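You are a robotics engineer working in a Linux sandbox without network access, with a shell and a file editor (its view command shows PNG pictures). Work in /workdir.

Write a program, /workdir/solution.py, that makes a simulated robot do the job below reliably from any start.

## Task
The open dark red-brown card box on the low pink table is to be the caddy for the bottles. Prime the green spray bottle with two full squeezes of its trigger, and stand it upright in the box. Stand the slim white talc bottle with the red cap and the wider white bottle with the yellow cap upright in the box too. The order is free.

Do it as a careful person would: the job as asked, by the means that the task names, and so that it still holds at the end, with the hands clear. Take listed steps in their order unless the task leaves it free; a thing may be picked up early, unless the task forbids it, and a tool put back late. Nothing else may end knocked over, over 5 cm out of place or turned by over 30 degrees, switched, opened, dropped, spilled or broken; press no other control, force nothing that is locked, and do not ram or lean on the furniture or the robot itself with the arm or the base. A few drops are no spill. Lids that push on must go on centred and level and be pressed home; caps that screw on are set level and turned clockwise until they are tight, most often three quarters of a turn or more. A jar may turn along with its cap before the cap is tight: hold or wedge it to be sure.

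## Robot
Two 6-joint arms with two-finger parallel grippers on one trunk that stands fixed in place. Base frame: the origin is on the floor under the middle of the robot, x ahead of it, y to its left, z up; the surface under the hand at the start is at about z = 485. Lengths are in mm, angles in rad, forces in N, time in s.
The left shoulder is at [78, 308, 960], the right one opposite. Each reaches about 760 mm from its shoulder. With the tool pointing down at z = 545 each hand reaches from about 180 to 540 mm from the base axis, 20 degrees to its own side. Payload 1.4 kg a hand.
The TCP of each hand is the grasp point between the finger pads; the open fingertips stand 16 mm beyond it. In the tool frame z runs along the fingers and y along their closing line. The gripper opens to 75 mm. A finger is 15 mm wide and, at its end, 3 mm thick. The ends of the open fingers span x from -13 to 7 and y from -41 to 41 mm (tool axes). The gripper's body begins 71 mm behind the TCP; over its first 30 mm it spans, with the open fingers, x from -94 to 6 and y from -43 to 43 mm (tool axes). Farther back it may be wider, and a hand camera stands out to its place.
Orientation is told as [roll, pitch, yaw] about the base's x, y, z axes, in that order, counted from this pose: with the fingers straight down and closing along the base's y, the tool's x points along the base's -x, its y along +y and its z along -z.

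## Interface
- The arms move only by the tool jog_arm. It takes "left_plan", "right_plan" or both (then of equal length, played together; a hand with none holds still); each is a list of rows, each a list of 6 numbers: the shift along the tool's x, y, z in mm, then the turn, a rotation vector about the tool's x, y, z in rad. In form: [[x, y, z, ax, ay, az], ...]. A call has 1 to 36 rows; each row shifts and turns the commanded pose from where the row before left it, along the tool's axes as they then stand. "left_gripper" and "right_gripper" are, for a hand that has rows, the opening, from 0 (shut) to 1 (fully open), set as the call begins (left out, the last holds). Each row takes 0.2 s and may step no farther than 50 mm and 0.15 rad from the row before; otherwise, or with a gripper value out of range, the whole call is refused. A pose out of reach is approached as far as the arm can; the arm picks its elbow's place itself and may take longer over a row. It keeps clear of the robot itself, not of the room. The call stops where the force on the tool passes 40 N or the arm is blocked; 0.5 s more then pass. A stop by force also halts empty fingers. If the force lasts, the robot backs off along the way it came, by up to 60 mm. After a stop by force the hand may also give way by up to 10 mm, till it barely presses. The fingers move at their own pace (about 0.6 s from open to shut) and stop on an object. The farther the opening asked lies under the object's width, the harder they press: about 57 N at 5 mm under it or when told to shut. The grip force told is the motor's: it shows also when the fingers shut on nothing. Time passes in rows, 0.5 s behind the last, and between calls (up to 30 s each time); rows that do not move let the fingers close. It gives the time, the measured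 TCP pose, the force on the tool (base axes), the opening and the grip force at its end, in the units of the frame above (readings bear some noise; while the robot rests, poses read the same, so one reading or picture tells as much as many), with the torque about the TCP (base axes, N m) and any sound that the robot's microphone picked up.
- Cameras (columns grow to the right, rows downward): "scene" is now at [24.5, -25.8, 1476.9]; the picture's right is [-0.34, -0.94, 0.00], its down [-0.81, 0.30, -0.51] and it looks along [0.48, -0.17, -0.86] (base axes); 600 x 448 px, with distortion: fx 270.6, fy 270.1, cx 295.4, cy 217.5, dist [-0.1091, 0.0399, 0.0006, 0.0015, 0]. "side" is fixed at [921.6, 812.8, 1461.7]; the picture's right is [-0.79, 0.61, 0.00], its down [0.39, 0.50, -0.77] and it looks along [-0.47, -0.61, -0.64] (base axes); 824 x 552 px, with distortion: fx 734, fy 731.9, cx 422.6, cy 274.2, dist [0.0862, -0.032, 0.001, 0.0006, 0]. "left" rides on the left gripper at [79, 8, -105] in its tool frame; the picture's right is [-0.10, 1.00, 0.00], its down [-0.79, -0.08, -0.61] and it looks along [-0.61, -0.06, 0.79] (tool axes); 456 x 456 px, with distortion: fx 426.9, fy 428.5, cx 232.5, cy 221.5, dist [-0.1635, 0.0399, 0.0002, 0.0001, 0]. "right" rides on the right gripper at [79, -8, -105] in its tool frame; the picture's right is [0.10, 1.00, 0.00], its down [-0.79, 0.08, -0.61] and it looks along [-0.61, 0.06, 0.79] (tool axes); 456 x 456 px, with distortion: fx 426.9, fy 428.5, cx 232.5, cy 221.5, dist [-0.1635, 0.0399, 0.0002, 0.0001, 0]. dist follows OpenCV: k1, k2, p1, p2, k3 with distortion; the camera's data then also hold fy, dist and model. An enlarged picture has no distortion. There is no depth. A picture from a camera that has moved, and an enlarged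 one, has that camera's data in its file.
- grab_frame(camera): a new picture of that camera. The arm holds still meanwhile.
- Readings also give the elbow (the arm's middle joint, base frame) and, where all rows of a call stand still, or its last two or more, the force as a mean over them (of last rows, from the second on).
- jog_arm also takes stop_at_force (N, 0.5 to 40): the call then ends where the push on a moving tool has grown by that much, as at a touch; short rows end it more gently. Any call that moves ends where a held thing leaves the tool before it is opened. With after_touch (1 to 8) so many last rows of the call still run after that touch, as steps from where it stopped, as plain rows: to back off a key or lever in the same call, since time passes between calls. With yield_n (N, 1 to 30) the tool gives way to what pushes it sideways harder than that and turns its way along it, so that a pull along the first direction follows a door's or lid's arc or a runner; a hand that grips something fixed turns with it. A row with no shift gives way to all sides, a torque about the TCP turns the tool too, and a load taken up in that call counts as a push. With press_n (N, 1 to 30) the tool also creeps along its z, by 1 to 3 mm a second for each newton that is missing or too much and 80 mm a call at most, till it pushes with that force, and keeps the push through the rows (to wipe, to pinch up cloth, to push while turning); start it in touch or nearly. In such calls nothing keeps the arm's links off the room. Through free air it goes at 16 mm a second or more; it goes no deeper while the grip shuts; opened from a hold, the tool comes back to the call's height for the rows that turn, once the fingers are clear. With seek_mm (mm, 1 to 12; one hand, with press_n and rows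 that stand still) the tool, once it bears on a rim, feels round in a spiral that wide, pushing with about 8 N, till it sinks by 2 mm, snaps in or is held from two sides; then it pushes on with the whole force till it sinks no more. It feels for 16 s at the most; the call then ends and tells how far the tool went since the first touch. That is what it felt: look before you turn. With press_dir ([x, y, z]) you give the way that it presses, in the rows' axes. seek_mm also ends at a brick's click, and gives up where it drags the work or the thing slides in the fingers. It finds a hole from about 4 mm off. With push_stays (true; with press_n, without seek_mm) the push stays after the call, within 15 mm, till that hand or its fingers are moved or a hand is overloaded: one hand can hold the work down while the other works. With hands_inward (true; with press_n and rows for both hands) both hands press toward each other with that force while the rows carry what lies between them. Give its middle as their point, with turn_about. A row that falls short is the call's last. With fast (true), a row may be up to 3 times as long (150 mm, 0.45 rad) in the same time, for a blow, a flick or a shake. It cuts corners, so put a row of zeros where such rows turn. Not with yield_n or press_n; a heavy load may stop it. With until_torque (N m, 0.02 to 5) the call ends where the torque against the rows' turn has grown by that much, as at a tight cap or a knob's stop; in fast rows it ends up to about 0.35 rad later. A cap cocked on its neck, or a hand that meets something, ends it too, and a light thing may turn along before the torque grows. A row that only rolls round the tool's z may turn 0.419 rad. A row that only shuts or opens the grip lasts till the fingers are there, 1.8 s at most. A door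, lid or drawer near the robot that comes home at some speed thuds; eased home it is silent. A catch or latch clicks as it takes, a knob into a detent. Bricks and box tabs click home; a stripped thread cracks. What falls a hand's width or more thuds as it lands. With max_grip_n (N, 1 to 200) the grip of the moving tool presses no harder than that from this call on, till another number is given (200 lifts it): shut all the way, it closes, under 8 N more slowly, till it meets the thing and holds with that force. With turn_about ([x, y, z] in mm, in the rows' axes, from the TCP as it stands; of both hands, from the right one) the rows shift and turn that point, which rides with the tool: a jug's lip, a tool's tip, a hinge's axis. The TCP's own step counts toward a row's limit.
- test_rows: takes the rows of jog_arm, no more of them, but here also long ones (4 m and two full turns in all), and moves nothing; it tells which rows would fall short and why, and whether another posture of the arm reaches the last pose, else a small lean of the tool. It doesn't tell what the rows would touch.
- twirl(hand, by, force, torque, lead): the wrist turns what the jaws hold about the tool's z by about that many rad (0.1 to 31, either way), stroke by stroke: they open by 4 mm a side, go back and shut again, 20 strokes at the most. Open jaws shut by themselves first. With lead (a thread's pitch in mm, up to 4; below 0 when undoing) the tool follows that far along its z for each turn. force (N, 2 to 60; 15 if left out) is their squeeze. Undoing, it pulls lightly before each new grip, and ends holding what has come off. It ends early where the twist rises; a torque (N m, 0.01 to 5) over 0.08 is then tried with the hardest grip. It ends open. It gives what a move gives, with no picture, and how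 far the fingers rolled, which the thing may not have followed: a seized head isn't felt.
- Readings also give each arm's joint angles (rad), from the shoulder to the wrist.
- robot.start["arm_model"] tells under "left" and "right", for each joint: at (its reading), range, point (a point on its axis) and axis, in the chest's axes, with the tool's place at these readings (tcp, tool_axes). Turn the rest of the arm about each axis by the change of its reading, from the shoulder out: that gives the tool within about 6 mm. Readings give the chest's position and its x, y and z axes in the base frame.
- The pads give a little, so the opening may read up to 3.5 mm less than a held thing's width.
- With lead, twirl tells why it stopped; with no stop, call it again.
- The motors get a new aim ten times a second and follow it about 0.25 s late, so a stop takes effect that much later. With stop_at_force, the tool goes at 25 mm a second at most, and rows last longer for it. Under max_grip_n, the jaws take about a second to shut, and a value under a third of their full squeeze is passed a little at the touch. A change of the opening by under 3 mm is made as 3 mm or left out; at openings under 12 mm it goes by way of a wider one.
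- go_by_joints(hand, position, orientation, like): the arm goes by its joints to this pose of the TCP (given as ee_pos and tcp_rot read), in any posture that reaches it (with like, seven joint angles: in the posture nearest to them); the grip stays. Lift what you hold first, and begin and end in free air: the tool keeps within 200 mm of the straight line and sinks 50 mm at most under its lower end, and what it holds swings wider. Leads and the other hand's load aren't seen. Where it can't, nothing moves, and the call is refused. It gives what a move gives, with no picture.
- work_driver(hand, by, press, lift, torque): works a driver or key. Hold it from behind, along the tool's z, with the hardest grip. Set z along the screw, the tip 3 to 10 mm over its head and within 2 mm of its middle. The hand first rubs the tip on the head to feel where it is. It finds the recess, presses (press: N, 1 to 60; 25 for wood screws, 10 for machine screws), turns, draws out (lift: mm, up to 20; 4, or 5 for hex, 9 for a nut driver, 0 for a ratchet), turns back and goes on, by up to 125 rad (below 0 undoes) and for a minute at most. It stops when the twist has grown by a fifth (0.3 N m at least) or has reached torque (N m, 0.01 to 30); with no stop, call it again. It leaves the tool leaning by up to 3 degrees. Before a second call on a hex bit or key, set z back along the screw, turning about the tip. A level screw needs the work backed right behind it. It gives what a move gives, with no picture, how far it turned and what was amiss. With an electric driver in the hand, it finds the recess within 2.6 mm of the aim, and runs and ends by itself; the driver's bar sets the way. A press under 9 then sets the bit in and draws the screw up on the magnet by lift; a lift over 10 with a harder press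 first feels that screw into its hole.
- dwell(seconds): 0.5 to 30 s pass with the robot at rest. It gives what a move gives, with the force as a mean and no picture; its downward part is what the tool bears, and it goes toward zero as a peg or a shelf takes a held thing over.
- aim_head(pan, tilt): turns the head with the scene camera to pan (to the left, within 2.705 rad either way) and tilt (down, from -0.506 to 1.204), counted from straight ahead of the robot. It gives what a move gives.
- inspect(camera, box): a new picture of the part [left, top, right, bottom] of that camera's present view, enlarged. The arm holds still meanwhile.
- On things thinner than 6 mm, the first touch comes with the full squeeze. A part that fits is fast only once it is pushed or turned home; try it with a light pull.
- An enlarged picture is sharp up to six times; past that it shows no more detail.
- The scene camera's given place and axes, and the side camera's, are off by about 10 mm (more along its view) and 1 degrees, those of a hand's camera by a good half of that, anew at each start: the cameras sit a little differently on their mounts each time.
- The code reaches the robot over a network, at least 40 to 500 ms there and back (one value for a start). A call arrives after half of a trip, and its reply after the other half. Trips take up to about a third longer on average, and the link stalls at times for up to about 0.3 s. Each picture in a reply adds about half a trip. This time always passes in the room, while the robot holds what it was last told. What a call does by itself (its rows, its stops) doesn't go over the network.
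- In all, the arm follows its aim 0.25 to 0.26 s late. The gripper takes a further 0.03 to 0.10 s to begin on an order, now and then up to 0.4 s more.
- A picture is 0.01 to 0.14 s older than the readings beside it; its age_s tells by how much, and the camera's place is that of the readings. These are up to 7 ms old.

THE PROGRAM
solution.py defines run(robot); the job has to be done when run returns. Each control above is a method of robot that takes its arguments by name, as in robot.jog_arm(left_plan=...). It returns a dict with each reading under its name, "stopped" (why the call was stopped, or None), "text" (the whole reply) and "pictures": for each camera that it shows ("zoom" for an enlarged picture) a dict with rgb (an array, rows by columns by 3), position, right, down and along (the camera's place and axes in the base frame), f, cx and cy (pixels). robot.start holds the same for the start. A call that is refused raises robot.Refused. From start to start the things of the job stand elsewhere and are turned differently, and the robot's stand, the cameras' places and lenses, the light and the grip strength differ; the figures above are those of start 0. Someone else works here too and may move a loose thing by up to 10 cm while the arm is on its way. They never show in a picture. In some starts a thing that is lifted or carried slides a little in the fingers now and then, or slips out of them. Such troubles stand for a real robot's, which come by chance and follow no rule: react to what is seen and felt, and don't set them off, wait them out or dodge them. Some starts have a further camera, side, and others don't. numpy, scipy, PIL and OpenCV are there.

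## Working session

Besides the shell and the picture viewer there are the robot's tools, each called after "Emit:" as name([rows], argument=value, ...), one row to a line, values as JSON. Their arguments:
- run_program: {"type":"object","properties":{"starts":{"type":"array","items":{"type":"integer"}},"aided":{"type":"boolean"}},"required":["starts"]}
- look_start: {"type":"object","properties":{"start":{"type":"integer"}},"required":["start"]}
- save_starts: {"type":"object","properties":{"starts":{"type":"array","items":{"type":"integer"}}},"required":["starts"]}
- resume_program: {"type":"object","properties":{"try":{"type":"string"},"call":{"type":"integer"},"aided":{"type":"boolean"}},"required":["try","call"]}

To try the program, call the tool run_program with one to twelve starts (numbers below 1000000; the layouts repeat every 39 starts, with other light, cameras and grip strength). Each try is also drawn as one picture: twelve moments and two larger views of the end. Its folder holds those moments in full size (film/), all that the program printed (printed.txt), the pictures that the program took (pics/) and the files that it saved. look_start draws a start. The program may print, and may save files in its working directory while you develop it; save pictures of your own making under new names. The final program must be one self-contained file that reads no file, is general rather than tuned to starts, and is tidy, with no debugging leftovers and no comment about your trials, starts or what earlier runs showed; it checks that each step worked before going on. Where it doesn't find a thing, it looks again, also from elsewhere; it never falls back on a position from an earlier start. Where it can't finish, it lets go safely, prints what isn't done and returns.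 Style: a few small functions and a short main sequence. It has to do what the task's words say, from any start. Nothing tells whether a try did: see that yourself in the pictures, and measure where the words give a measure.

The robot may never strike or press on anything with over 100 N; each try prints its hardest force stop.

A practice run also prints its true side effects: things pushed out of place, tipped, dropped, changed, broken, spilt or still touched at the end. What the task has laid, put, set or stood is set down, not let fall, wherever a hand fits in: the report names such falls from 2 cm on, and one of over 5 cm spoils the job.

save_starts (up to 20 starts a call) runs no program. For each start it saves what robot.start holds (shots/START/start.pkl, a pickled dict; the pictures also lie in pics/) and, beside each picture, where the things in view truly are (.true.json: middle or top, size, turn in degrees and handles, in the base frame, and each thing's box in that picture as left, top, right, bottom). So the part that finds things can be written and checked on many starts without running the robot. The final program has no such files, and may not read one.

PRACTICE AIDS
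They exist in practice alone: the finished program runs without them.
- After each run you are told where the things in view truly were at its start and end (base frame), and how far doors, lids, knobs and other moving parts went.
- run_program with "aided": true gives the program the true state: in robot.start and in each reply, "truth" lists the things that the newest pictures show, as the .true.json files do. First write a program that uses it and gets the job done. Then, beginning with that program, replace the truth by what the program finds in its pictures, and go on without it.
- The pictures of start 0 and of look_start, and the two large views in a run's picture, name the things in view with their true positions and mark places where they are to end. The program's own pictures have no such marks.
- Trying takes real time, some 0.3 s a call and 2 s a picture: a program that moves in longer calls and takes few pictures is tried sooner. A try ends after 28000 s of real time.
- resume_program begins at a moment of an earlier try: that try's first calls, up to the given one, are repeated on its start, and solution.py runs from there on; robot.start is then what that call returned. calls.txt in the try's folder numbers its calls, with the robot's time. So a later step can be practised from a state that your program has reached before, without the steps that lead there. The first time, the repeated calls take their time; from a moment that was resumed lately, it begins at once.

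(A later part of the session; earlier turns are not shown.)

```bash
cd /workdir; cat src/plan.py; cat src/kin.py
```

```text
# ---------------------------------------------------------------- choosing grasps, places and paths

# Upright prisms with rounded corners: middle x and z, half sizes, corner radius.
BULK = {
    "talc": [(0, 55, 0, 0, 55, 15)],
    "wide": [(0, 52, 0, 0, 52, 24), (0, 120, 0, 0, 16, 14)],
    "spray": [(0, 60, 14.5, 0, 60, 26), (-8, 170, 36, 0, 55, 14)],
    "box": [(0, 25, 73.5, 81, 25, 1.5)],
    "flask": [(0, 117, 0, 0, 117, 36)],
    "posy": [(0, 162, 0, 0, 46, 92), (0, 113, 0, 0, 113, 64)],
    "trunk": [(0, 860, 140, 410, 53, 30), (0, 420, 110, 380, 420, 10)],
    "shoulder": [(0, 130, 0, 0, 200, 75)],
    "other arm": [(-100, 200, 120, 0, 220, 110)],
}
# Balls (x, y, z, radius) that cover a shut finger, the rest of the hand, and each bottle below the fingers.
FINGER_BALLS = np.array([(0, 1.5, 10, 6), (-4, 1.5, -4, 8), (-2, 4, -24, 8), (-26, 3, -22, 8), (-4, 11, -48, 11),
                         (-30, 10, -46, 12), (-58, 5, -48, 11), (-45, 8, -72, 16), (-10, 8, -72, 15)])
BODY_BALLS = np.array([(x, y, -86, 17) for x in (-79, -9) for y in (-28, 0, 28)] + [
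    (-44, 0, -112, 40), (-44, 0, -166, 44), (15, 0, -128, 22), (52, 0, -125, 22), (88, 0, -116, 28)], float)
BALLS = {"talc": np.array([(0, 0, z, 15) for z in (12, 40, 66, 96)], float),
         "wide": np.array([(0, 0, z, 24) for z in (20, 50, 80)], float),
         "spray": np.array([(x, 0, z, 26) for z in (22, 66) for x in (-15, 15)] + [(0, 0, 125, 22), (-40, 0, 185, 20)], float)}
BOX_INSIDE, BOX_FLOOR, WALL_GAP = np.array([72.0, 79.5]), 4.0, 14.0
AMPLE, WRIST_JOINTS = np.array([0.1, 0.1, 0.15, 0.08, 0.1, 0.1]), np.array([0, 0, 0, 1, 1, 1])
CAMERA = np.array([79.0, 0.0, -105.0])
STAND_OFF, HOVER = 100, pose(75 * UP)
RELAY, TOO_DEAR = 10, 60

Grasp = namedtuple("Grasp", "pose away width opening cost overhang")
Step = namedtuple("Step", "action name hand grasp spin place")


def distance_to(name, T, points):
    x, y, z = np.tensordot(T[:3, :3].T, points - T[:3, 3], (1, -1))
    distances = []
    for mid_x, mid_z, half_x, half_y, half_z, radius in BULK[name]:
        ahead, aside = abs(x - mid_x) - half_x, abs(y) - half_y
        across = np.hypot(ahead.clip(0), aside.clip(0)) + np.maximum(ahead, aside).clip(None, 0)
        distances.append(np.maximum((abs(across) if name == "box" else across) - radius, abs(z - mid_z) - half_z))
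    return np.min(distances, 0)


def penalty(margin, ample):
    """1 for an ample margin, growing steeply as it shrinks."""
    return (ample / np.maximum(margin, ample / 100)) ** 2


def grasps(height, width, opening, tilts, headings=(0,), x=0, short=0, slant=0, cost=0, overhang=0):
    """Ways to put the pads on a point of a thing, with the tool's pose told in the thing's frame."""
    return [Grasp(pose([x, 0, height], tool_axes(*np.radians([heading, tilt]))) @ pose([5, 0, -short]),
                  np.array([slant, 0, -1]), width, opening, cost + (abs(tilt - 18) / 60) ** 2, overhang)
            for heading in headings for tilt in tilts]


TILTS, LOW_TILTS = (-60, -45, -30, -15, 0, 15, 30, 40, 50, 60, 70), (30, 40, 50, 60, 70, 80)
GRASPS = {
    "talc": grasps(86, 30, 58, TILTS) + grasps(99, 30, 58, LOW_TILTS, short=3, cost=2)
    + grasps(80, 30, 50, (-65, 55, 65, 75), short=7, cost=2),
    "wide": grasps(79, 45, 75, TILTS) + grasps(126, 28, 58, LOW_TILTS, short=3, cost=2),
    "spray": grasps(210, 22, 75, TILTS, (0, 180), slant=0.6, overhang=40)
    + grasps(148, 28, 48, (-85, -72, -55), (-90, -60, -30, 0, 30, 60, 90), short=3, cost=22, overhang=400)
    + grasps(150, 28, 48, (67, 78, 90), (90, 108, 180, 252, 270), short=3, cost=22, overhang=400),
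}
PINCHES = [grasp for height, tilt, cost in ((159, -85, 0), (159, -75, 0), (155, -63, 8), (155, 78, 1), (159, 90, 0))
           for grasp in grasps(height, 62, 75, [tilt], (90, -90), x=-14.5, short=7, cost=cost)]
# Turns about its axis by which a bottle may be put or taken; shutting on the spray's flat head turns it into line.
SPINS = {name: np.radians(np.arange(0, 360, 10 if name in ROUND else 360)) for name in BOTTLES}
TAKING_SPINS = SPINS | {"spray": np.radians([0, -15, 15, -28, 28, -37, 37, -44, 44])}


def askew_cost(grasp, spins):
    """The spray's head leaves the fingers the less room the more askew they come, above all from its nozzle's side."""
    overhang = grasp.overhang * (1 + 0.35 * grasp.pose[0, 2].clip(-0.5, 0.5))
    return penalty(26.5 - overhang * np.abs(np.sin(spins)), 16)


def spun(places, spins):
    return places[..., None, :, :] @ pose(rotation=about("z", spins))


class Layout:
    """The things on the table. It puts a cost on poses of the hands among them: the less room, the dearer."""

    def __init__(self, hands, things, spots, verge):
        self.hands, self.things, self.spots, self.verge = hands, things, np.array(spots), verge
        self.fence = ConvexHull([(0, 0), (100, 150), (100, -300), *spots]).equations

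    def clearance(self, hand, q, opening, ignore=None, carried=()):
        """The least gap between the arm and the things, the robot itself or the unknown room round the table."""
        finger = FINGER_BALLS + [0, opening / 2, 0, 0]
        balls = np.array([*finger, *finger * [1, -1, 1, 1], *BODY_BALLS, *carried])
        elbow, wrist, _ = arm_joints(hand.side, q)
        forearm = wrist[:, None] + np.array([[0], [0.25], [0.5]]) * (elbow - wrist)[:, None]
        points, as_read = (np.concatenate([apply(T, balls[:, :3]), forearm], 1) for T in (hand.tool(q), forward(hand.side, q)))
        other = next(other for other in self.hands if other is not hand)
        body = {"trunk": np.eye(4), "shoulder": pose(BASE[hand.side]), "other arm": pose(other.rest[:3, 3])}
        inside = self.verge - (points[..., :2] @ self.fence[:, :2].T + self.fence[:, 2]).max(-1)
        gaps = [points[..., 2] - TABLE, np.maximum(inside, points[..., 2] - TABLE - 320)]
        gaps += [distance_to(name, T, points) for name, T in self.things.items() if name != ignore]
        gaps += [distance_to(name, T, as_read) for name, T in body.items()]
        return (np.min(gaps, 0) - np.r_[balls[:, 3], 42, 38, 38]).min(-1)

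    def cost(self, hand, stages, ignore=None, carried=(), ample=18):
        """The cost of the worst of some stages: poses, the fingers' opening and how far the wrist may fall short."""
        joints = [hand.joints(poses) for poses, _, _ in stages]
        strain = np.max([penalty(hand.margins(q) + slack * WRIST_JOINTS, AMPLE).max(-1)
                         for q, (_, _, slack) in zip(joints, stages)], 0)
        crowding = np.zeros_like(strain)
        for q, (_, opening, _) in zip(joints, stages):
            able = strain + crowding < TOO_DEAR
            crowding[able] = np.maximum(crowding[able], penalty(self.clearance(hand, q[able], opening, ignore, carried), ample))
        return strain + crowding + 0.15 * (joints[0][..., 4:] ** 2).sum(-1)

    def grasp_cost(self, hand, name, grasp, poses):
        """The cost of coming to these poses along the fingers, and of rising from them with the bottle."""
        stages = [(poses @ pose(grasp.away * STAND_OFF * share), grasp.opening, 0.1 * share) for share in (0, 0.5, 1)]
        cost = self.cost(hand, stages + [(poses, grasp.width, 0), (HOVER @ poses, grasp.width, 0.03)], name)
        if name == "spray" and grasp.width < 40 and (able := cost < TOO_DEAR).any():
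            cost[able] += (hand.levers(hand.joints(poses[able])) ** 2 @ GIVE_UNDER_SPRAY / 58) ** 8
        return cost + 5 * sum(norm((poses - T) * [100, 100, 100, 1], axis=(-2, -1)) < 70 for T in hand.mishaps)

    def grasp_costs(self, name, places, choice, spins):
        """By place, hand, grasp and spin."""
        places = spun(places, spins)
        return np.array([[self.grasp_cost(hand, name, grasp, places @ grasp.pose) + grasp.cost + askew_cost(grasp, spins)
                          for grasp in choice] for hand in self.hands]).transpose(2, 0, 1, 3)

    def viewpoint(self, hand, point, lowest=0):
        """A pose from which the hand's camera sees the point well, past the fingers and what they hold."""
        heading, tilt, distance, aside = grid(np.radians(np.arange(0, 360, 15)), np.radians(np.arange(-30, 61, 10)),
                                              np.arange(280, 600, 50), (-0.27, 0.27) if hand.load else (0,))
        axes = tool_axes(heading, tilt)
        seen = CAMERA + distance[:, None] * (np.array([-0.42, 0, 0.9]) + np.outer(aside, [0, 1, 0]))
        poses = pose(point - (axes @ seen[..., None])[..., 0], axes)
        cost = self.cost(hand, [(poses, 75, 0)], None, hand.carried(), 50) + (distance / 250) ** 2 + ((tilt + 0.15) / 0.6) ** 2
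        sight_line = point + np.linspace(0.25, 1, 12)[:, None, None] * (apply(poses, CAMERA[None])[:, 0] - point)
        for name, T in {**self.things, "trunk": np.eye(4)}.items():
            cost += 4 * (1 - distance_to(name, T, sight_line).min(0) / 50).clip(0, 2) * (norm(T[:2, 3] - point[:2]) > 20)
        return poses[np.argmin(cost + 12 * hand.lean(poses) ** 2 + np.maximum(lowest - poses[:, 2, 3], 0))]

    def way(self, hand, goal):
        """Paths of joint angles to the goal, each with its least room: up and out as far as need be, across and down."""
        start, ways = hand.pose, []
        for level, least_x in zip(*grid(np.arange(min(start[2, 3], goal[2, 3]), 1000, 30), (0, 330, 420))):
            above_start, above_goal = (pose(np.maximum(T[:3, 3], [least_x, -np.inf, level]), T[:3, :3]) for T in (start, goal))
            rise, sink = hand.line(start, above_start), hand.line(above_goal, goal)
            for across in hand.sweeps(rise[-1], sink[0]):
                q = np.vstack([rise, across, sink])
                steps = norm(np.diff(q, axis=0) * [400, 400, 300, 200, 200, 60], axis=1)
                room = self.clearance(hand, q, hand.gap, None, hand.carried())
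                unease = 1 + 60 * np.exp(-room / 14) + 6 * hand.lean(hand.tool(q)) ** 2
                ways.append(((steps + (steps / 20) ** 2) @ unease[1:], room, (rise, across, sink)))
        _, room, paths = min(ways, key=lambda way: way[0])
        require(room.min() > min(room[0], room[-1], 5) - 10, f"the {hand.side} hand has no free way")
        return zip(paths, map(np.min, np.split(room, [len(paths[0]), -len(paths[2])])))

    def gaps(self, name, places, ignore):
        """The least gap between a bottle at each of the places and the other things."""
        points = apply(places, BALLS[name][:, :3])
        gaps = [distance_to(other, T, points) - BALLS[name][:, 3] for other, T in self.things.items() if other not in ignore]
        return np.min(gaps, (0, 2), initial=500) if gaps else np.full(len(places), 500)

    def slots(self, name, last):
        """Places in the box and their costs; all but the last bottle keep near the walls."""
        radius = BALLS[name][0, 3]
        x, y, yaw = grid(*np.outer(BOX_INSIDE - radius - WALL_GAP, np.linspace(-1, 1, 9 if name == "spray" else 5)),
                         np.radians(np.arange(0, 360, 22.5 if name == "spray" else 360)))
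        places = pose(np.c_[x, y, BOX_FLOOR + 0 * x], about("z", yaw))
        walls = (BOX_INSIDE - np.abs(apply(places, BALLS[name][:2, :3])[..., :2])).min(1) - radius
        places = self.things["box"] @ places
        cost = penalty(walls.min(1), 22) + penalty(self.gaps(name, places, [name, "box"]), 22)
        cost += 0 if last else (walls.sum(1) - 2 * WALL_GAP) / 3
        best = np.argsort(cost)[:min(400, (cost < 40).sum())]
        return places[best], cost[best]

    def stations(self, name):
        """Free places on the table, between where things stood, at which a bottle can be taken anew."""
        fence = ConvexHull(self.spots, qhull_options="QJ").equations
        x, y, yaw = grid(*(np.arange(low, high, 45) for low, high in zip(self.spots.min(0), self.spots.max(0))),
                         np.radians(np.arange(0, 360, 30 if name == "spray" else 360)))
        places = pose(np.c_[x, y, TABLE + 0 * x], about("z", yaw))
        places = places[((np.c_[x, y] @ fence[:, :2].T + fence[:, 2]).max(1) < -5) & (x > 290)]
        if "box" in self.things:
            places = places[(np.abs((inv(self.things["box"]) @ places)[:, :2, 3]) > BOX_INSIDE).any(1)]
        cost = penalty(self.gaps(name, places, [name]), 35)
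        return places[cost < 4], cost[cost < 4]

    def step(self, action, name, costs, place=None):
        hand, grasp, spin = np.unravel_index(np.argmin(costs), costs.shape)
        choice = PINCHES if action == "prime" else GRASPS[name]
        return Step(action, name, self.hands[hand], choice[grasp], pose(rotation=about("z", TAKING_SPINS[name][spin])), place)

    def routes(self, name, take, put, to_prime, stations, fees):
        """By slot, the costs of going on from where the bottle is and by way of each station; also those of the grips."""
        places = np.vstack([self.things[name][None], stations])
        grip = np.vstack([take.min(-1)[None], self.grasp_costs(name, stations, GRASPS[name], SPINS[name]).min(-1)])
        onward, pinch = (grip + put[:, None]).min((2, 3)), None
        if to_prime:
            pinch = self.grasp_costs(name, places, PINCHES, SPINS[name]) + 2 * TOO_DEAR * (places[:, 2:3, 2:3, None] < PLUMB)
            relayed = (grip[1:] + (fees + onward[:, 1:])[..., None, None]).min(1, initial=np.inf)
            onward = pinch.min((1, 2, 3)) + (grip + np.minimum(put, relayed)[:, None]).min((2, 3))
        return onward + np.r_[0, fees + (grip[0] + grip[1:]).min((1, 2))], grip, pinch

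    def ways_in(self, name, last, to_prime):
        """The cheapest ways to get a bottle to some different slots: cost, slot and first step."""
        (slots, slot_cost), (stations, fees) = self.slots(name, last), self.stations(name)
        take = self.grasp_costs(name, self.things[name][None], GRASPS[name], TAKING_SPINS[name])[0]
        put = self.grasp_costs(name, slots, GRASPS[name], SPINS[name]).min(-1) + slot_cost[:, None, None]
        costs, grip, pinch = self.routes(name, take, put, to_prime, stations[:0], fees[:0])
        if costs.min(initial=np.inf) > (24 if last else 14):
            costs, grip, pinch = self.routes(name, take, put, to_prime, stations, fees + RELAY)
        ways = []
        for slot in np.argsort(costs.min(1)):
            via = np.argmin(costs[slot])
            if costs[slot, via] < 1.5 * TOO_DEAR and all(norm(slots[slot, :2, 3] - way[1][:2, 3]) > 45 for way in ways):
                if via:
                    step = self.step("shift", name, take + grip[via, ..., None], stations[via - 1])
                elif to_prime:
                    step = self.step("prime", name, pinch[0])
                else:
                    step = self.step("stow", name, take + put[slot, ..., None], inv(self.things["box"]) @ slots[slot])
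                ways.append((costs[slot, via], slots[slot], step))
        return ways[:1 if last else 4]

    def plan(self, names, to_prime, bound=np.inf):
        """The cost of a good order and arrangement for the bottles that are left, and its first step."""
        best = (min(bound, 2 * TOO_DEAR * len(names)), None)
        for name in names:
            others = [other for other in names if other != name]
            for cost, slot, step in self.ways_in(name, not others, to_prime and name == "spray"):
                if cost + 3 * len(others) < best[0]:
                    after = Layout(self.hands, {**self.things, name: slot}, self.spots, self.verge)
                    cost += after.plan(others, to_prime, best[0] - cost)[0]
                    best = (cost, step) if cost < best[0] - 1e-6 else best
                if best[1] and best[0] < 14 * len(names):
                    return best
        return best
"""Prime the spray bottle and stand it, the talc bottle and the wide bottle upright in the card box.

The head camera maps the table. Each hand's own camera then guides that hand and teaches it how far its readings
are off. Grasps, places and paths are chosen among many candidates by their room and the joints' range.
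Lengths are in mm, angles in rad; poses are 4 x 4 matrices, a thing's with its origin in the middle of its foot.
"""
from collections import namedtuple
from functools import reduce

import cv2
import numpy as np
from numpy.linalg import inv, norm
from scipy.optimize import least_squares
from scipy.spatial import ConvexHull
from scipy.spatial.transform import Rotation

TABLE = 485.0
UP = np.array([0.0, 0.0, 1.0])
TOOL_DOWN = np.diag([-1.0, 1.0, -1.0])


class Trouble(Exception):
    """A step didn't work out, and the table has to be looked at again."""


def require(condition, complaint):
    if not condition:
        raise Trouble(complaint)


# ---------------------------------------------------------------- poses and the arms' geometry

BASE = {"left": np.array([60.0, 300.0, 960.0]), "right": np.array([60.0, -300.0, 960.0])}
SHOULDER, UPPER, FORE, CRANK, WRIST = 20.0, 264.0, 252.2, 0.2402, 74.0
WRIST_TO_TCP = np.array([44.5, 0.0, 166.0])
LOW = np.array([-2.5, -1.49, 0.5, -1.49, -1.49, -2.01])
HIGH = np.array([2.5, 2.01, 3.0, 1.49, 1.49, 2.01])
SPARE_RANGE = 0.03


def turn(vector):
    vector = np.asarray(vector, float)
    return Rotation.from_rotvec(vector.reshape(-1, 3)).as_matrix().reshape(vector.shape + (3,))


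def about(axis, angle):
    return turn(np.multiply.outer(angle, np.eye(3)["xyz".index(axis)]))


def pose(position=(0, 0, 0), rotation=np.eye(3)):
    position, rotation = np.asarray(position, float), np.asarray(rotation, float)
    T = np.zeros(np.broadcast_shapes(position.shape[:-1], rotation.shape[:-2]) + (4, 4))
    T[..., :3, :3], T[..., :3, 3], T[..., 3, 3] = rotation, position, 1
    return T


def apply(T, points):
    return points @ np.swapaxes(T[..., :3, :3], -1, -2) + T[..., None, :3, 3]


def dot(a, b):
    return (a * b).sum(-1)


def grid(*axes):
    return [values.ravel() for values in np.meshgrid(*axes, indexing="ij")]


def step_between(A, B):
    D = inv(A) @ B
    return np.concatenate([D[..., :3, 3], Rotation.from_matrix(D[..., :3, :3]).as_rotvec()], -1)


def stepped(A, step):
    return A @ pose(step[..., :3], turn(step[..., 3:]))


def apart(A, B):
    """How far two poses differ, a turn counting as what it does at a hand's length."""
    step = step_between(A, B)
    return max(norm(step[:3]), 100 * norm(step[3:]))


def tool_axes(heading, tilt):
    """Fingers closing level and leaning from straight down toward the heading."""
    return about("z", heading) @ about("y", -tilt) @ TOOL_DOWN


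def arm_joints(side, q):
    """Where the elbow and the two wrist joints are."""
    point, points = BASE[side] + about("z", q[..., 0]) @ [SHOULDER, 0, 0], []
    for length, angle in ((UPPER, q[..., 1]), (FORE, q[..., 1:3].sum(-1) - CRANK), (WRIST, q[..., 1:4].sum(-1))):
        point = point + length * np.stack([np.sin(angle) * np.cos(q[..., 0]), np.sin(angle) * np.sin(q[..., 0]),
                                           np.cos(angle)], -1)
        points.append(point)
    return points


def forward(side, q):
    R = about("z", q[..., 0]) @ about("y", q[..., 1:4].sum(-1)) @ about("x", -q[..., 4]) @ about("z", q[..., 5])
    return pose(arm_joints(side, q)[-1] + R @ WRIST_TO_TCP, R)


def inverse(side, T):
    """The joint angles for tool poses; the elbow comes out straight where they are out of reach."""
    x, z = T[..., :3, 0], T[..., :3, 2]
    w = T[..., :3, 3] - T[..., :3, :3] @ WRIST_TO_TCP - BASE[side]
    swing = np.arctan2(w[..., 1], w[..., 0])
    out = np.stack([np.cos(swing), np.sin(swing), 0 * swing], -1)
    pitch = np.arctan2(dot(z, out), z[..., 2]) % (2 * np.pi)
    r = dot(w, out) - SHOULDER - WRIST * np.sin(pitch)
    h = w[..., 2] - WRIST * np.cos(pitch)
    bend = np.arccos(np.clip((r * r + h * h - UPPER ** 2 - FORE ** 2) / (2 * UPPER * FORE), -1, 1))
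    lift = np.arctan2(r, h) - np.arctan2(FORE * np.sin(bend), UPPER + FORE * np.cos(bend))
    unrolled = out * np.cos(pitch)[..., None] - UP * np.sin(pitch)[..., None]
    roll = np.arctan2(dot(x, np.cross(z, unrolled)), dot(x, unrolled))
    yaw = np.arcsin(np.clip(dot(z, np.cross(UP, out)), -1, 1))
    return np.stack([swing, lift, bend + CRANK, pitch - lift - bend - CRANK, yaw, roll], -1)


def read_pose(reply, side):
    return pose(reply[side + "_ee_pos"], Rotation.from_euler("xyz", reply[side + "_tcp_rot"]).as_matrix() @ TOOL_DOWN)
```

```bash
cd /workdir; cat src/cam.py src/vis.py
```

```text
# ---------------------------------------------------------------- pictures

class View:
    """A picture without distortion, with its camera's pose and its colours measured against the table's."""

    def __init__(self, picture):
        self.K = np.array([[picture["f"], 0, picture["cx"]], [0, picture.get("fy", picture["f"]), picture["cy"]], [0, 0, 1]])
        self.rgb = np.ascontiguousarray(picture["rgb"])
        if "dist" in picture:
            self.rgb = cv2.undistort(self.rgb, self.K, np.asarray(picture["dist"], float))
        axes = np.array([picture["right"], picture["down"], picture["along"]]).T
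        self.pose = pose(picture["position"], Rotation.from_matrix(axes).as_matrix())
        image = cv2.GaussianBlur(self.rgb.astype(np.float32), (0, 0), 1.0) + 2
        r, g, b = np.moveaxis(image * 150 / table_colour(image), -1, 0)
        red, blue = np.log(r / g), np.log(b / g)
        tones = np.log(cv2.GaussianBlur(self.rgb.astype(np.float32), (0, 0), 0.8) + 15)
        self.grey, self.tones = g, tones @ np.float32([[0.3, 1.2, 0], [0.5, -1.2, -1], [0.2, 0, 1]])
        self.hidden = np.pad(np.zeros(np.array(g.shape) - 10, np.uint8), 5, constant_values=1)
        self.masks = {name: mask.astype(np.uint8) for name, mask in {
            "red": (red > 0.5) & (r - g > 48) & (blue > -0.25),
            "yellow": (red > -0.2) & (red < 0.26) & (blue < -0.55) & (g > 50),
            "orange": (red > 0.24) & (red < 1.0) & (blue < -0.6) & (r > 85),
            "green": (red < -0.35) & (blue < -0.15) & (g > 15),
            "maroon": (red + blue > 0.17) & (blue > -0.1) & (r - g < 48) & (g < 100),
            "salmon": (red > 0.18) & (red < 0.6) & (blue < -0.06) & (blue > -0.45) & (r > 55),
            "leaf": (red + blue < -0.08) & (red > -0.45) & (red < 0.02) & (blue > -0.6),
            "white": (np.abs(red) < 0.2) & (np.abs(blue) < 0.25) & (g > 35),
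            "pale": (np.abs(red) < 0.15) & (np.abs(blue) < 0.15) & (g > 65),
        }.items()}

    def project(self, points):
        local = (points - self.pose[:3, 3]) @ self.pose[:3, :3]
        return local[..., :2] / np.maximum(local[..., 2:], 15) * self.K.diagonal()[:2] + self.K[:2, 2]

    def ray(self, pixel):
        return self.pose[:3, :3] @ np.linalg.solve(self.K, [pixel[0], pixel[1], 1])

    def at_height(self, pixel, z):
        ray = self.ray(pixel)
        return self.pose[:3, 3] + ray * (z - self.pose[2, 3]) / min(ray[2], -1e-3)

    def depth(self, point):
        return dot(point - self.pose[:3, 3], self.pose[:3, 2])

    def hide(self, *parts):
        """Leave out of account what lies behind these convex parts."""
        for corners in parts:
            self.hidden |= grow(fill(np.zeros_like(self.hidden), self, corners), 7)


def table_colour(image):
    """The pinkest of the picture's bright, nearly grey colours."""
    pixels = image[::4, ::4].reshape(-1, 3)
    red, blue = np.log(pixels[:, ::2] / pixels[:, 1:2]).T
    pale = (pixels[:, 1] > 0.6 * np.percentile(pixels[:, 1], 90)) & (np.abs(red) < 0.3) & (np.abs(blue) < 0.25)
    if pale.sum() < 100:
        return np.array([155.0, 143.0, 143.0])
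    pink = (red + blue)[pale]
    return np.median(pixels[pale][pink >= np.percentile(pink, 65)], 0)


def grow(mask, radius):
    return cv2.dilate(mask, cv2.getStructuringElement(cv2.MORPH_ELLIPSE, (2 * int(radius) + 1,) * 2))


def rings(*levels):
    """Corner points of a round convex part, from (height, radius) or (height, half length, half width)."""
    a = np.linspace(0, 2 * np.pi, 24, endpoint=False)
    return np.vstack([np.c_[r[0] * np.cos(a), r[-1] * np.sin(a), z + 0 * a] for z, *r in levels])


def slab(half_width, *outline):
    return np.array([[x, y, z] for x, z in outline for y in (-half_width, half_width)], float)


# Each thing as convex parts with their colours; the first part is the one by which it is spotted.
SHAPES = {
    "talc": [("red", rings((90, 15), (108.5, 15), (110, 13.5))), ("white", rings((0, 14), (2, 15), (90, 15)))],
    "wide": [("yellow", rings((118, 14), (134, 14), (136, 12))), ("white", rings((110, 11), (118, 11))),
             ("white", rings((0, 22), (3, 24), (84, 24), (94, 21), (110, 11)))],
    "box": [("maroon", slab(82.5, (-75, 0), (75, 0), (75, 50), (-75, 50)))],
    "flask": [("salmon", rings((0, 31), (185, 32))), ("white", rings((185, 32), (202, 30), (230, 30), (234, 27)))],
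    "spray": [("green", rings((0, 37, 23), (4, 40.5, 26), (78, 40.5, 26), (95, 36, 24), (138, 13.3, 13.3))),
              ("green", rings((138, 13.3), (161, 13.3))),
              ("orange", rings((161, 16.3), (180, 16.3))), ("orange", rings((180, 10.5), (192, 10.5))),
              ("orange", slab(6, (-41, 201), (-32, 199), (-38.5, 175), (-46, 176))),
              ("orange", slab(6, (-46, 176), (-38.5, 175), (-38, 155), (-43.5, 155))),
              ("orange", slab(7, (-57.5, 206), (-43.5, 206), (-43.5, 220), (-57.5, 220))),
              ("white", slab(11, (-43.5, 202), (-17, 197), (-17, 225), (-43.5, 225))),
              ("white", slab(11, (-17, 197), (15, 189), (15, 225), (-17, 225))),
              ("white", slab(11, (15, 189), (35, 181), (40.5, 186), (36, 212), (22, 225), (15, 225)))],
}
TITLES = {"talc": "talc bottle", "wide": "wide bottle", "spray": "spray bottle", "box": "box"}
LYING_HEIGHT = {"talc": 15, "wide": 24, "spray": 26}
BOTTLES, ROUND = ("wide", "talc", "spray"), ("talc", "wide", "flask")
LEAST_MATCH, CLEAR_MATCH, PLUMB = 0.3, 0.44, 0.97
FINGER = np.array([[-26, 37.5, -10], [-15.5, 37.5, 3], [-4.3, 37.5, 14], [5.5, 37.5, 14.5], [5.5, 39, 15],
                   [5.5, 40.4, 15], [5.5, 42.8, 1], [5.5, 45.2, -11], [5.5, 49, -20]])
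JAW = np.vstack([FINGER, [[-80, 37.5, -71], [5.5, 37.5, -71], [5.5, 62, -71]]])
PALM, PLATE = slab(60, (-94, -71), (6, -71), (-94, -90), (6, -90)), slab(410, (-100, 893), (150, 893))

Fit = namedtuple("Fit", "pose move spread match")


def centre_of(T, name):
    return apply(T, np.vstack([part for _, part in SHAPES[name]])).mean(0)


def upright(T):
    return T[2, 2] > PLUMB


def outline(view, corners):
    """Those corners of a convex part that lie on its outline, in their order."""
    return corners[cv2.convexHull(view.project(corners).astype(np.float32), returnPoints=False)[:, 0]]


def fill(image, view, corners, value=1):
    return cv2.fillConvexPoly(image, view.project(outline(view, corners)).round().astype(np.int32), int(value))


def paint(view, name, T):
    """For each pixel, the number of the thing's colour that should show there."""
    labels = np.zeros_like(view.hidden)
    for colour, part in sorted(SHAPES[name], key=lambda entry: -norm(apply(T, entry[1]).mean(0) - view.pose[:3, 3])):
        fill(labels, view, apply(T, part), 1 + list(view.masks).index(colour))
    return labels


def sample(image, pixels):
    pixels = pixels.astype(np.float32)
    return cv2.remap(image, pixels[..., 0], pixels[..., 1], cv2.INTER_LINEAR, borderMode=cv2.BORDER_REPLICATE)


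def rim(view, name, T):
    """Points on the visible outlines of the thing's colours, with their normals in the picture and their colours."""
    points, normals, colours = [], [], []
    for colour, part in SHAPES[name]:
        corners = outline(view, apply(T, part))
        sides = np.roll(view.project(corners), -1, 0) - view.project(corners)
        ends = np.r_[0, norm(sides, axis=1).cumsum()]
        side, share = np.divmod(np.interp(np.arange(0, ends[-1], 3), ends, np.arange(len(ends))), 1)
        side = side.astype(int) % len(sides)
        points.append(corners[side] + share[:, None] * (np.roll(corners, -1, 0) - corners)[side])
        normals.append(sides[side, ::-1] * [1, -1] / (norm(sides[side], axis=1, keepdims=True) + 1e-9))
        colours += [list(view.masks).index(colour)] * len(side)
    points, normals, colours = np.vstack(points), np.vstack(normals), np.array(colours)
    pixels, labels = view.project(points), paint(view, name, T)
    inner, outer = ((pixels + way * normals).round().astype(int).clip(0, np.array(labels.shape[::-1]) - 1).T[::-1] for way in (-2, 2))
    shown = (labels[tuple(inner)] == colours + 1) & (labels[tuple(outer)] != colours + 1) & (view.hidden[tuple(outer)] == 0)
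    return points[shown], normals[shown], colours[shown]


def edges(view, pixels, normals, colours, steps):
    """For each rim point and each step along its normal, how much it looks like the edge of that colour."""
    def across(image, way, aside=0):
        return sample(image, (pixels + aside * normals[:, ::-1] * [1, -1])[:, None] + (steps + way)[:, None] * normals[:, None])

    change = norm(sum(across(view.tones, 1.2, aside) - across(view.tones, -1.2, aside) for aside in (-2, 0, 2)), axis=2) / 3
    peak = change >= np.maximum(np.roll(change, 1, 1), np.roll(change, -1, 1))
    inside, outside = np.zeros((2,) + change.shape)
    for index, (colour, mask) in enumerate(view.masks.items()):
        if (own := colours == index).any():
            inside[own] = np.maximum(across(mask, -2), across(mask, -3.5))[own]
            outside[own] = across(mask, 3)[own] * (colour != "white")
    return peak * change ** 2 / (change ** 2 + 0.06 ** 2) * (0.15 + 0.85 * inside) * (1 - 0.6 * outside)


def align(view, name, T, reach):
    """The shift across the view, by reach at most, at which the thing's colours match best."""
    depth = max(view.depth(centre_of(T, name)), 50)
    pad = int(np.clip(reach * view.K[0, 0] / depth / 2, 1, 110))
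    score, labels = np.zeros((2 * pad + 1,) * 2, np.float32), paint(view, name, T)[::2, ::2]
    for index, (colour, mask) in enumerate(view.masks.items()):
        inside = (labels == index + 1).astype(np.uint8)
        if colour != "white" and inside.any():
            x, y, width, height = cv2.boundingRect(grow(inside, 3))
            template = (2.0 * inside - grow(inside, 3))[y:y + height, x:x + width] / np.sqrt(inside.sum() + 10)
            window = np.pad(mask[::2, ::2], pad)[y:y + height + 2 * pad, x:x + width + 2 * pad]
            score += cv2.matchTemplate(window.astype(np.float32), template.astype(np.float32), cv2.TM_CCORR)
    away = np.linspace(-1, 1, 2 * pad + 1) ** 2
    where = cv2.minMaxLoc((score + 0.01) * (1 - 0.15 * (away + away[:, None])))[3]
    return view.pose[:3, :2] @ (2.0 * (np.array(where) - pad)) * depth / view.K[0, 0]


def fit(view, name, T, spread, shift, rounds=((5, 4, 3), (3, 2, 1.5), (1.5, 1.2, 1.2))):
    """Move the thing until its outline lies on edges of the picture; spread is the covariance of that move.

    Gives the pose, the move (shift and turn about the thing's centre), its covariance and how well it all matches.
    """
    centre, move = centre_of(T, name), np.r_[shift, 0, 0, 0]
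    grain = max(1, 0.6 * view.K[0, 0] / max(view.depth(centre), 50))

    def moved():
        return pose(centre + move[:3], turn(move[3:])) @ pose(-centre) @ T

    for tolerances in grain * np.array(rounds):
        points, normals, colours = rim(view, name, moved())
        if len(points) < 12:
            return Fit(T, move, spread, 0.0)
        pixels, steps, first = view.project(points), np.arange(-4, 4, 0.2) * tolerances[0], move
        evidence = edges(view, pixels, normals, colours, steps)
        white = colours == list(view.masks).index("white")
        share = np.where(white, 1 / (white.sum() + 20), 1 / ((~white).sum() + 20))
        share /= share.sum()
        nudges = [axis for axis in np.eye(3)] + [np.cross(axis, points - centre - move[:3]) for axis in np.eye(3)]
        J = np.stack([dot(view.project(points + 1e-3 * nudge) - pixels, normals) / 1e-3 for nudge in nudges], 1)
        for tolerance in np.repeat(tolerances, 2):
            offsets = steps - (J @ (move - first))[:, None]
            votes = evidence * np.exp(-0.5 * (offsets / tolerance) ** 2)
            weights = min(len(points) / 3, 30) * share / (votes.sum(1) + 0.2) / grain ** 2
            information = J.T @ (J * (weights * votes.sum(1))[:, None]) + inv(spread)
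            move = move + np.linalg.solve(information, J.T @ (weights * dot(votes, offsets)) - np.linalg.solve(spread, move))
    return Fit(moved(), move, inv(information), share @ votes.max(1))


def looseness(name, T, astray):
    """The covariance of the pose of a thing that may be this far astray on the table."""
    lean = 0.003 if name == "box" else 0.02 if upright(T) else 0.1
    return np.diag([astray, astray, 1.5 if upright(T) else 4, lean, lean, min(astray / 100, 0.2)]) ** 2


def merit(found, spread):
    return found.match - found.move @ inv(spread) @ found.move / 200


def track(view, name, T, spread):
    """The fit of a thing that is expected at T, begun there and where its colours are, whichever is better."""
    shifts = np.zeros(3), align(view, name, T, 4 * np.sqrt(spread[:3, :3].diagonal().max()))
    return max((fit(view, name, T, spread, shift) for shift in shifts), key=lambda found: merit(found, spread))


def likelihood(views, name, T):
    """How well these views bear a pose out; one in which it is hidden says nothing either way."""
    spread = looseness(name, T, 8)
    fits = [track(view, name, T, spread) for view in views]
    return 0.2 * upright(T) + sum(merit(found, spread) - 0.4 for found in fits if found.match)


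def in_work_area(point):
    return 40 < point[0] < 800 and abs(point[1]) < 540


def stances(name):
    """The ways in which the thing can stand, then those of lying and of leaning, with its foot over the origin."""
    yaws = np.radians(np.arange(0, 360, 15))
    yield pose(TABLE * UP, about("z", yaws[:1 if name in ROUND else 12 if name == "box" else None]))
    for leans in ([90], [70, 45]) if name in BOTTLES else ():
        yaw, lean = grid(yaws, np.radians(leans if name in ROUND else np.r_[leans, np.negative(leans)]))
        yield pose(np.outer(TABLE + LYING_HEIGHT[name] * abs(np.sin(lean)), UP), about("z", yaw) @ about("x", lean))


def detect(view, name, choice):
    """The best fit of the thing in one of these stances anywhere in the view, as far off as its size says, or None."""
    colour, part = SHAPES[name][0]
    count, labels = cv2.connectedComponents(grow(view.masks[colour], 3))
    seeds = []
    for pixels in (np.argwhere((labels == label) & (view.masks[colour] > 0))[:, ::-1] for label in range(1, count)):
        for stance in choice if len(pixels) > 20 else ():
            middle = apply(stance, part).mean(0)
            T = pose(view.at_height(pixels.mean(0), middle[2]) - middle) @ stance
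            area = cv2.contourArea(view.project(outline(view, apply(T, part))).astype(np.float32))
            if in_work_area(T[:3, 3]) and 0.12 * area < len(pixels) < 2 * area:
                ray, spread = (T[:3, 3] - view.pose[:3, 3]) * 0.02, looseness(name, T, 30)
                spread[:3, :3] += np.outer(ray, ray)
                shift = align(view, name, T, 30)
                seeds.append((fit(view, name, T, spread, shift, [(3,)]).match, T, spread, shift))
    fits = [fit(view, name, *seed[1:]) for seed in sorted(seeds, key=lambda seed: -seed[0])[:6]]
    return max((found for found in fits if found.match > CLEAR_MATCH and stands_out(view, name, found.pose)),
               key=lambda found: found.match, default=None)


def stands_out(view, name, T):
    """Whether enough of the thing is in view, with the table or the box round it rather than more of its colour."""
    inside = (paint(view, name, T) > 0).astype(np.uint8)
    border = (grow(inside, 10) > grow(inside, 3)) & (view.hidden == 0)
    hull = view.project(outline(view, apply(T, np.vstack([part for _, part in SHAPES[name]]))))
    return ((inside > view.hidden).sum() > 0.4 * cv2.contourArea(hull.astype(np.float32)) and border.any()
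            and (view.masks["pale"] | view.masks["maroon"])[border].mean() > 0.3
            and view.masks[SHAPES[name][0][0]][border].mean() < 0.15)


def spot(view, name):
    """Poses on the table that the thing may have by this view: standing, lying and leaning."""
    for choice in stances(name):
        if found := detect(view, name, choice):
            centre = centre_of(found.pose, name)
            level = view.at_height(view.project(centre), centre[2] - lowest(found.pose, name) + TABLE)
            yield resting(pose(level - centre) @ found.pose, name, TABLE)


def lowest(T, name):
    return min(apply(T, part)[:, 2].min() for _, part in SHAPES[name])


def resting(T, name, floor):
    """The pose set on a floor, and plumb if it nearly is, about the thing's middle."""
    centre = centre_of(T, name)
    if upright(T):
        T = pose(centre, turn(np.cross(T[:3, 2], UP))) @ pose(-centre) @ T
    return pose((floor - lowest(T, name)) * UP) @ T


def detect_posy(view):
    """The pose of the densest patch of grey-green petals on the table, or None."""
    light = np.log(view.grey)
    busy = np.abs(light - cv2.GaussianBlur(light, (0, 0), 3)).clip(0, 0.25) * view.masks["leaf"]
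    scale = view.K[0, 0] / (view.pose[2, 3] - TABLE - 165)
    density = cv2.GaussianBlur(busy, (0, 0), 35 * scale)
    for index in np.argsort(-density[::2, ::2], axis=None)[:3000]:
        row, column = 2 * np.array(np.unravel_index(index, density[::2, ::2].shape))
        if density[row, column] > 0.03 and in_work_area(view.at_height((column, row), TABLE + 165)):
            patch = np.argwhere(cv2.GaussianBlur(busy, (0, 0), 7 * scale) > 0.45 * density[row, column])
            row, column = patch[norm(patch - [row, column], axis=1) < 105 * scale].mean(0)
            return pose(view.at_height((column, row), TABLE + 165) - 165 * UP)
    return None


def edge_directions(image):
    """For each pixel, twice the angle of the edge there as a vector, which is no longer than 1 for a clear edge."""
    across, down = (np.atleast_3d(cv2.Sobel(image, -1, *order)) for order in ((1, 0), (0, 1)))
    doubled = np.dstack([(across ** 2 - down ** 2).sum(2), (2 * across * down).sum(2)])
    return doubled / (norm(doubled, axis=2, keepdims=True) + 0.25 ** 2)


def finger_edges(view):
    """For each open finger, how well its outline shows at each shift from where the view expects it."""
    maps, seen = [], edge_directions(view.tones)
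    for mirror in ([1, -1, 1], [1, 1, 1]):
        drawn = np.zeros(np.array(view.grey.shape) * 4, np.uint8)
        cv2.fillPoly(drawn, [(view.project(FINGER * mirror) * 4 + 1.5).round().astype(np.int32)], 255)
        drawn = cv2.resize(drawn, None, fx=0.25, fy=0.25, interpolation=cv2.INTER_AREA).astype(np.float32) / 1000
        u, v = view.project(FINGER[4] * mirror).round().astype(int)
        template = edge_directions(cv2.GaussianBlur(drawn, (0, 0), 1))[v - 8:v + 55, u - 45:u + 45]
        maps.append(cv2.matchTemplate(seen[v - 58:v + 105, u - 95:u + 95], template, cv2.TM_CCORR))
    return np.array(maps)


def finger_shifts(maps):
    """The two fingers' shifts, which differ little, that the maps bear out best."""
    maps, best = maps / np.abs(maps).max(), []
    for wider, askew in zip(*grid(np.arange(-32, 33, 2), np.arange(-14, 15, 2))):
        _, score, _, (u, v) = cv2.minMaxLoc(maps[0] + np.roll(maps[1], (-askew, -wider), (0, 1)))
        best.append((score - 0.03 * ((wider / 12) ** 2 + (askew / 5) ** 2), [(u, v), (u + wider, v + askew)]))
    places = np.indices(maps.shape[1:])[::-1]
    near = np.abs(places - np.reshape(max(best)[1], (2, 2, 1, 1))).max(1) <= 4
    weights = near * np.exp(25 * maps.astype(float)) + 1e-12
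    return np.einsum("fvu,avu->fa", weights, places) / weights.sum((1, 2))[:, None] - 50


def mount_correction(view, maps):
    """The move of the hand camera, in the tool's frame, that puts both fingertips where the maps show them."""
    tips = FINGER[4] * np.array([[1, -1, 1], [1, 1, 1]])
    seen, origin = view.project(tips) + finger_shifts(maps), view.pose[:3, 3]

    def moved(x):
        return pose(origin + x[:3], turn(x[3:])) @ pose(-origin)

    def errors(x):
        return np.r_[(view.project(apply(inv(moved(x)), tips)) - seen).ravel(), x[:3] / 5, x[3:] / 0.008]

    return moved(least_squares(errors, np.zeros(6)).x)
```

```bash
cd /workdir; cat src/debug.py; cat t_lean.py; cat t_load.py; cat brief.sh
```

```text
# ======== development only
import pickle,time
np.set_printoptions(suppress=True,linewidth=200,precision=1)
_N={'talc':'talc bottle','wide':'micellar water bottle','box':'keepsake box','spray':'water spray bottle','flask':'vacuum flask','posy':'white silk posy'}
class _D: n=0;truth={};t=0;pics=[];calls=0;last=None;trig=None
def _log(*a): open('log.txt','a').write('%4d %5.0f '%(_D.calls,_D.t)+' '.join(str(x) for x in a)+'\n')
def _draw(v,items,tag):
    im=(255*(v.rgb/255.)**.75).astype(np.uint8)
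    for n,T,c in items:
        if n in SHAPES:
            for p in v.project(rim(v,n,T)[0]): cv2.circle(im,tuple(p.round().astype(int).tolist()),1 if c[0]==0 else 0,c,-1)
        else: cv2.polylines(im,[(v.project(outline(v,apply(T,rings((165,80)))))*16).round().astype(np.int32)],True,c,1,cv2.LINE_AA,4)
    _D.n+=1;cv2.putText(im,'%d %s'%(_D.n,tag),(4,16),0,.5,(255,255,0),1)
    cv2.imwrite('v%02d.jpg'%_D.n,im[...,::-1])
class _Robot:
    def __init__(s,r): s.r=r;s.start=r.start;s.Refused=r.Refused
    def __getattr__(s,k):
        def f(**a):
            r=getattr(s.r,k)(**a);_D.calls+=1;_D.t=r.get('t',_D.t) or _D.t
            if k=='jog_arm': _D.last=r
            for t in r.get('truth') or []: _D.truth[t['name']]=t
            if r.get('stopped'): _log('STOPPED',r['stopped'][:90],[(s,r[s+'_ee_pos'],r[s+'_finger_gap']) for s in BASE],[l for l in r['text'].split('\n') if 'sound' in l or 'thud' in l])
            elif 'thud' in r['text'] or 'short' in r['text'] or 'sound' in r['text']: _log('TEXT',[l[:200] for l in r['text'].split('\n') if 'thud' in l or 'short' in l or 'sound' in l])
            if r.get('pictures'): _D.pic=list(r['pictures'].values())[0]
            return r
        return f
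def _wrap(cls,name):
    def deco(g):
        f=getattr(cls,name);setattr(cls,name,lambda *a,**k:g(f,*a,**k))
    return deco
_track=track
def track(view,name,T,spread):
    out=_track(view,name,T,spread);_D.fit=(view,name,T,spread,out);return out
def _err(n,T):
    t=_D.truth.get(_N[n])
    if not t: return '' if upright(T) else 'LEAN %.0f'%np.degrees(np.arccos(T[2,2]))
    c=apply(T,np.array([[-8.3*(n=='spray'),0,{'spray':112,'talc':55,'wide':68}.get(n,0)]]))[0,:2]
    return 'err %s'%(c-t['centre'][:2])+(' yaw %.0f'%((np.degrees(np.arctan2(T[1,0],T[0,0]))-t['yaw']+90)%180-90) if n in('box','spray') else '')+('' if upright(T) else ' LEAN %.0f'%np.degrees(np.arccos(T[2,2])))
def _lean(n):
    a,b=_D.truth.get(_N[n]),_D.truth.get({'talc':'talc bottle cap','wide':'lid','spray':'water spray bottle trigger'}[n])
    if not(a and b): return '?'
    d=np.subtract(b['centre'],a['centre'])
    return 'z %.0f '%(a['centre'][2]-TABLE-{'talc':53,'wide':66,'spray':112}[n])+('%.0f deg'%(np.degrees(np.arctan2(norm(d[:2]),d[2]))-24.5*(n=='spray')))
@_wrap(Hand,'check_hold')
def _(f,h,view):
    H=h.hold;hid=view.hidden.copy();f(h,view);v,n,T0,S,F=_D.fit;hid,view.hidden=view.hidden,hid
    _draw(v,[(n,T0,(255,0,255)),(n,F.pose,(0,255,255))],'hold q%.2f'%F.match)
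    pickle.dump((_D.pic,v.pose,n,T0,S,h.gap,h.load,v.hidden),open('s%02d.pkl'%_D.n,'wb'));view.hidden=hid
    d=step_between(inv(H),inv(F.pose)@h.pose)
    _log(' hold',_D.n,n,'q %.2f m %.1f'%(F.match,F.move@inv(S)@F.move),d[:3],np.degrees(d[3:]),'gap',h.gap)
@_wrap(Hand,'sight')
def _(f,h,name,T,*a,**k):
    R=f(h,name,T,*a,**k)
    v,n,T0,S,(T1,x,c,q)=_D.fit
    _draw(v,[(name,T0,(255,0,255)),(name,T1,(0,255,255))],'%s %s q%.2f'%(h.side,name,q))
    pickle.dump((_D.pic,v.pose,name,T0,S,h.gap,h.load,v.hidden),open('s%02d.pkl'%_D.n,'wb'))
    _log(' sight',_D.n,h.side[0],name,'UNSEEN' if R is None else '','q %.2f m %.1f s %.1f'%(q,x@inv(S)@x,np.sqrt(np.linalg.eigvalsh(c[:2,:2]).max())),x[:3],np.degrees(x[3:]),'E',np.degrees(h.error[:6]),h.error[6:],_err(name,T if R is None else R))
    return R
@_wrap(Job,'overview')
def _(f,j):
    v=f(j);_D.over=(v,_D.pic,dict(_D.truth));return v
@_wrap(Job,'pin_down')
def _(f,j,name,view):
    pic=_D.over[1] if view is _D.over[0] else _D.pic;n=_D.n
    f(j,name,view)
    if _D.n>n:
        _draw(view,[(name,T,(0,255,255)) for T in spot(view,name)],'first '+name);pickle.dump((pic,view.pose,dict(_D.truth),view.hidden),open('n%02d.pkl'%_D.n,'wb'))
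    _log('pin',_D.n,name,name in j.things and (j.things[name][:2,3].round(),_err(name,j.things[name])))
@_wrap(Job,'survey')
def _(f,j):
    f(j);view,pic,truth=_D.over
    _draw(view,[(n,T,(0,255,255)) for n,T in j.things.items()],'map')
    pickle.dump((pic,view.pose,truth,view.hidden),open('n%02d.pkl'%_D.n,'wb'))
    _log('map',_D.n,*['|%s %s %s'%(n,T[:2,3].round(),_err(n,T)) for n,T in j.things.items()])
def _desc(h,T):
    return '%s t%.0f h%.0f z%.0f'%(h.side[0],np.degrees(np.arctan2(-T[2,0],-T[2,2])),np.degrees((np.arctan2(-T[0,1],T[1,1])-np.arctan2(*(T[:3,3]-BASE[h.side])[1::-1])+np.pi)%(2*np.pi)-np.pi),T[2,3]-TABLE)
@_wrap(Job,'next_step')
def _(f,j):
    t=time.process_time();st=f(j)
    _log('STEP %.0fs'%(time.process_time()-t),st and '%s %s %s'%(st.action,st.name,_desc(st.hand,j.target(st))+(' askew %.0f'%np.degrees(np.arctan2(st.spin[1,0],st.spin[0,0])) if st.name=='spray' else '')));return st
@_wrap(Job,'close_in')
def _(f,j,st,**k):
    f(j,st,**k);h,name=st.hand,st.name
    _log(' at',step_between(j.target(st),h.pose)[:3]);_draw(_raw(h),[(name,j.things[name],(0,255,255))],'at')
def _raw(h):
    v=View(h.robot.grab_frame(camera=h.side)['pictures'][h.side]);v.pose=h.pose@h.mount@h.camera;return v
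@_wrap(Hand,'grip')
def _(f,h,gap,*a,**k):
    f(h,gap,*a,**k)
    if gap==0:
        _draw(_raw(h),[],'shut %.1f'%h.gap)
        _log(' grip',h.gap,_D.last[h.side+'_gripper_force'],'trig',_D.truth.get('water spray bottle trigger',{}).get('now'))
@_wrap(Hand,'lower')
def _(f,h,goal,*a,**k):
    tr=[];fo=h.follow
    def g(*a): fo(*a);tr.append('%.0f/%.0f'%(h.pose[2,3]-goal[2,3],_D.last[h.side+'_wrist_force'][2]))
    h.follow=g
    try: r=f(h,goal,*a,**k);tr.append('-> %.0f'%r)
    finally: del h.follow;_log(' lower',_desc(h,goal),*tr,'xy',(h.pose-goal)[:2,3],'gap',h.gap)
    _draw(_raw(h),[],'down');_log(' lean',_lean(h.load));return r
@_wrap(Hand,'follow')
def _(f,h,path,pace):
    f(h,path,pace)
    open('lead.txt','a').write('%d %s %.0f q %s lead %s miss %s\n'%(_D.calls,h.side[0],pace,h.q.round(2).tolist(),(1000*(inverse(h.side,h.aim)-h.q)).round().astype(int).tolist(),step_between(h.tool(path[-1]),h.pose)[:3]))
_way=Layout.way
def _w(L,h,goal):
    t=time.process_time();w=list(_way(L,h,goal));_log('  way',h.side[0],h.load,_desc(h,goal),goal[:2,3].round(),'room',[round(r) for _,r in w],'lean %.0f'%np.degrees(max(h.lean(h.tool(p)).max() for p,_ in w)),'%.1fs'%(time.process_time()-t));return w
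Layout.way=_w
_require=require
def require(c,m):
    if not c: _log('TROUBLE',m)
    _require(c,m)
_run=run
def run(robot):
    _run(_Robot(robot));_log('END')
import sys,glob,pickle,re,time
exec(''.join(open(f'src/{n}.py').read() for n in('kin','cam','vis')))
np.set_printoptions(suppress=True,precision=2,linewidth=200)
for f in sorted(glob.glob(sys.argv[1])):
    pic,P,tr,hid=pickle.load(open(f,'rb'))
    if pic['rgb'].shape[1]!=600: continue
    v=View(pic);v.pose=P;v.hidden=hid;o=f[5:]
    for n in BOTTLES:
        t=time.time();a=detect(v,n,next(stances(n)))
        if not a: continue
        T=a.pose;top=apply(T,SHAPES[n][0][1]).mean(0);S=looseness(n,T,5);S[3,3]=S[4,4]=.1**2
        fs=[fit(v,n,pose(top,turn(.3*np.array([np.cos(k),np.sin(k),0])))@pose(-top)@T,S,np.zeros(3)) for k in np.arange(8)*np.pi/4]
        fs=[x for x in fs if x.pose[2,2]<.98] or fs
        b=max(fs,key=lambda x:x.match)
        o+=' | %s %.2f %+.2f %2.0f%s'%(n,a.match,b.match-a.match,np.degrees(np.arccos(b.pose[2,2])),' <<<<' if b.match>a.match else '')
    print(o,flush=True)
exec(open('t_plan.py').read().split("if __name__")[0])
import re
def load(run,s,upto=None):
    ls=open('runs/%03d_start%d/log.txt'%(run,s)).read().split('\n')[:upto]
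    T=truth(s);things={n:tpose(T,n) for n in NAMES};spots=[]
    for l in ls:
        if ' map ' in l:
            for n,x,y in re.findall(r'\|(\w+) \[ *(-?[\d.]+) +(-?[\d.]+)\]',l): things[n][:2,3]=float(x),float(y);spots.append([float(x),float(y)])
        if m:=re.search(r'sight \d+ (\w).*E \[(.*?)\] \[(.*?)\]',l):
            hands[m[1]=='r'].error=np.r_[np.radians([float(x) for x in m[2].split()]),[float(x) for x in m[3].split()]]
    return things,spots
if __name__=='__main__':
  things,spots=load(14,37)
  for n in('talc','wide'): things[n][2,3]+=4
  for verge in (125,200):
    L=Layout(hands,things,spots,verge);Tt=things['spray'][None];ch=GRASPS['spray']
    take=L.grasp_costs('spray',Tt,ch)[0][...,0]
    for hi,gi in np.argwhere(take<60): print('take',desc(hands[hi],Tt[0]@ch[gi].pose),round(take[hi,gi]),end=';')
    pin=L.grasp_costs('spray',Tt,PINCHES)[0][...,0];print('pinch',pin.min())
    slots,c=L.slots('spray',True);print(len(slots),c);put=L.grasp_costs('spray',slots,ch).min(-1)+c[:,None,None];print('put',put.min((0,2),initial=1e9))
    print([(inv(things['box'])@things[n])[:2,3] for n in('talc','wide')])
    st,c=L.stations('spray');print(len(st),'pinch there',L.grasp_costs('spray',st,PINCHES).min())
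#!/bin/bash
for d in runs/$1_*; do echo "== $d $(tail -1 $d/log.txt)"; grep -E "${2:-TROUBLE|STOPPED|TEXT|UNSEEN}" $d/log.txt | cut -c1-${3:-170} | head -${4:-14}; done
```

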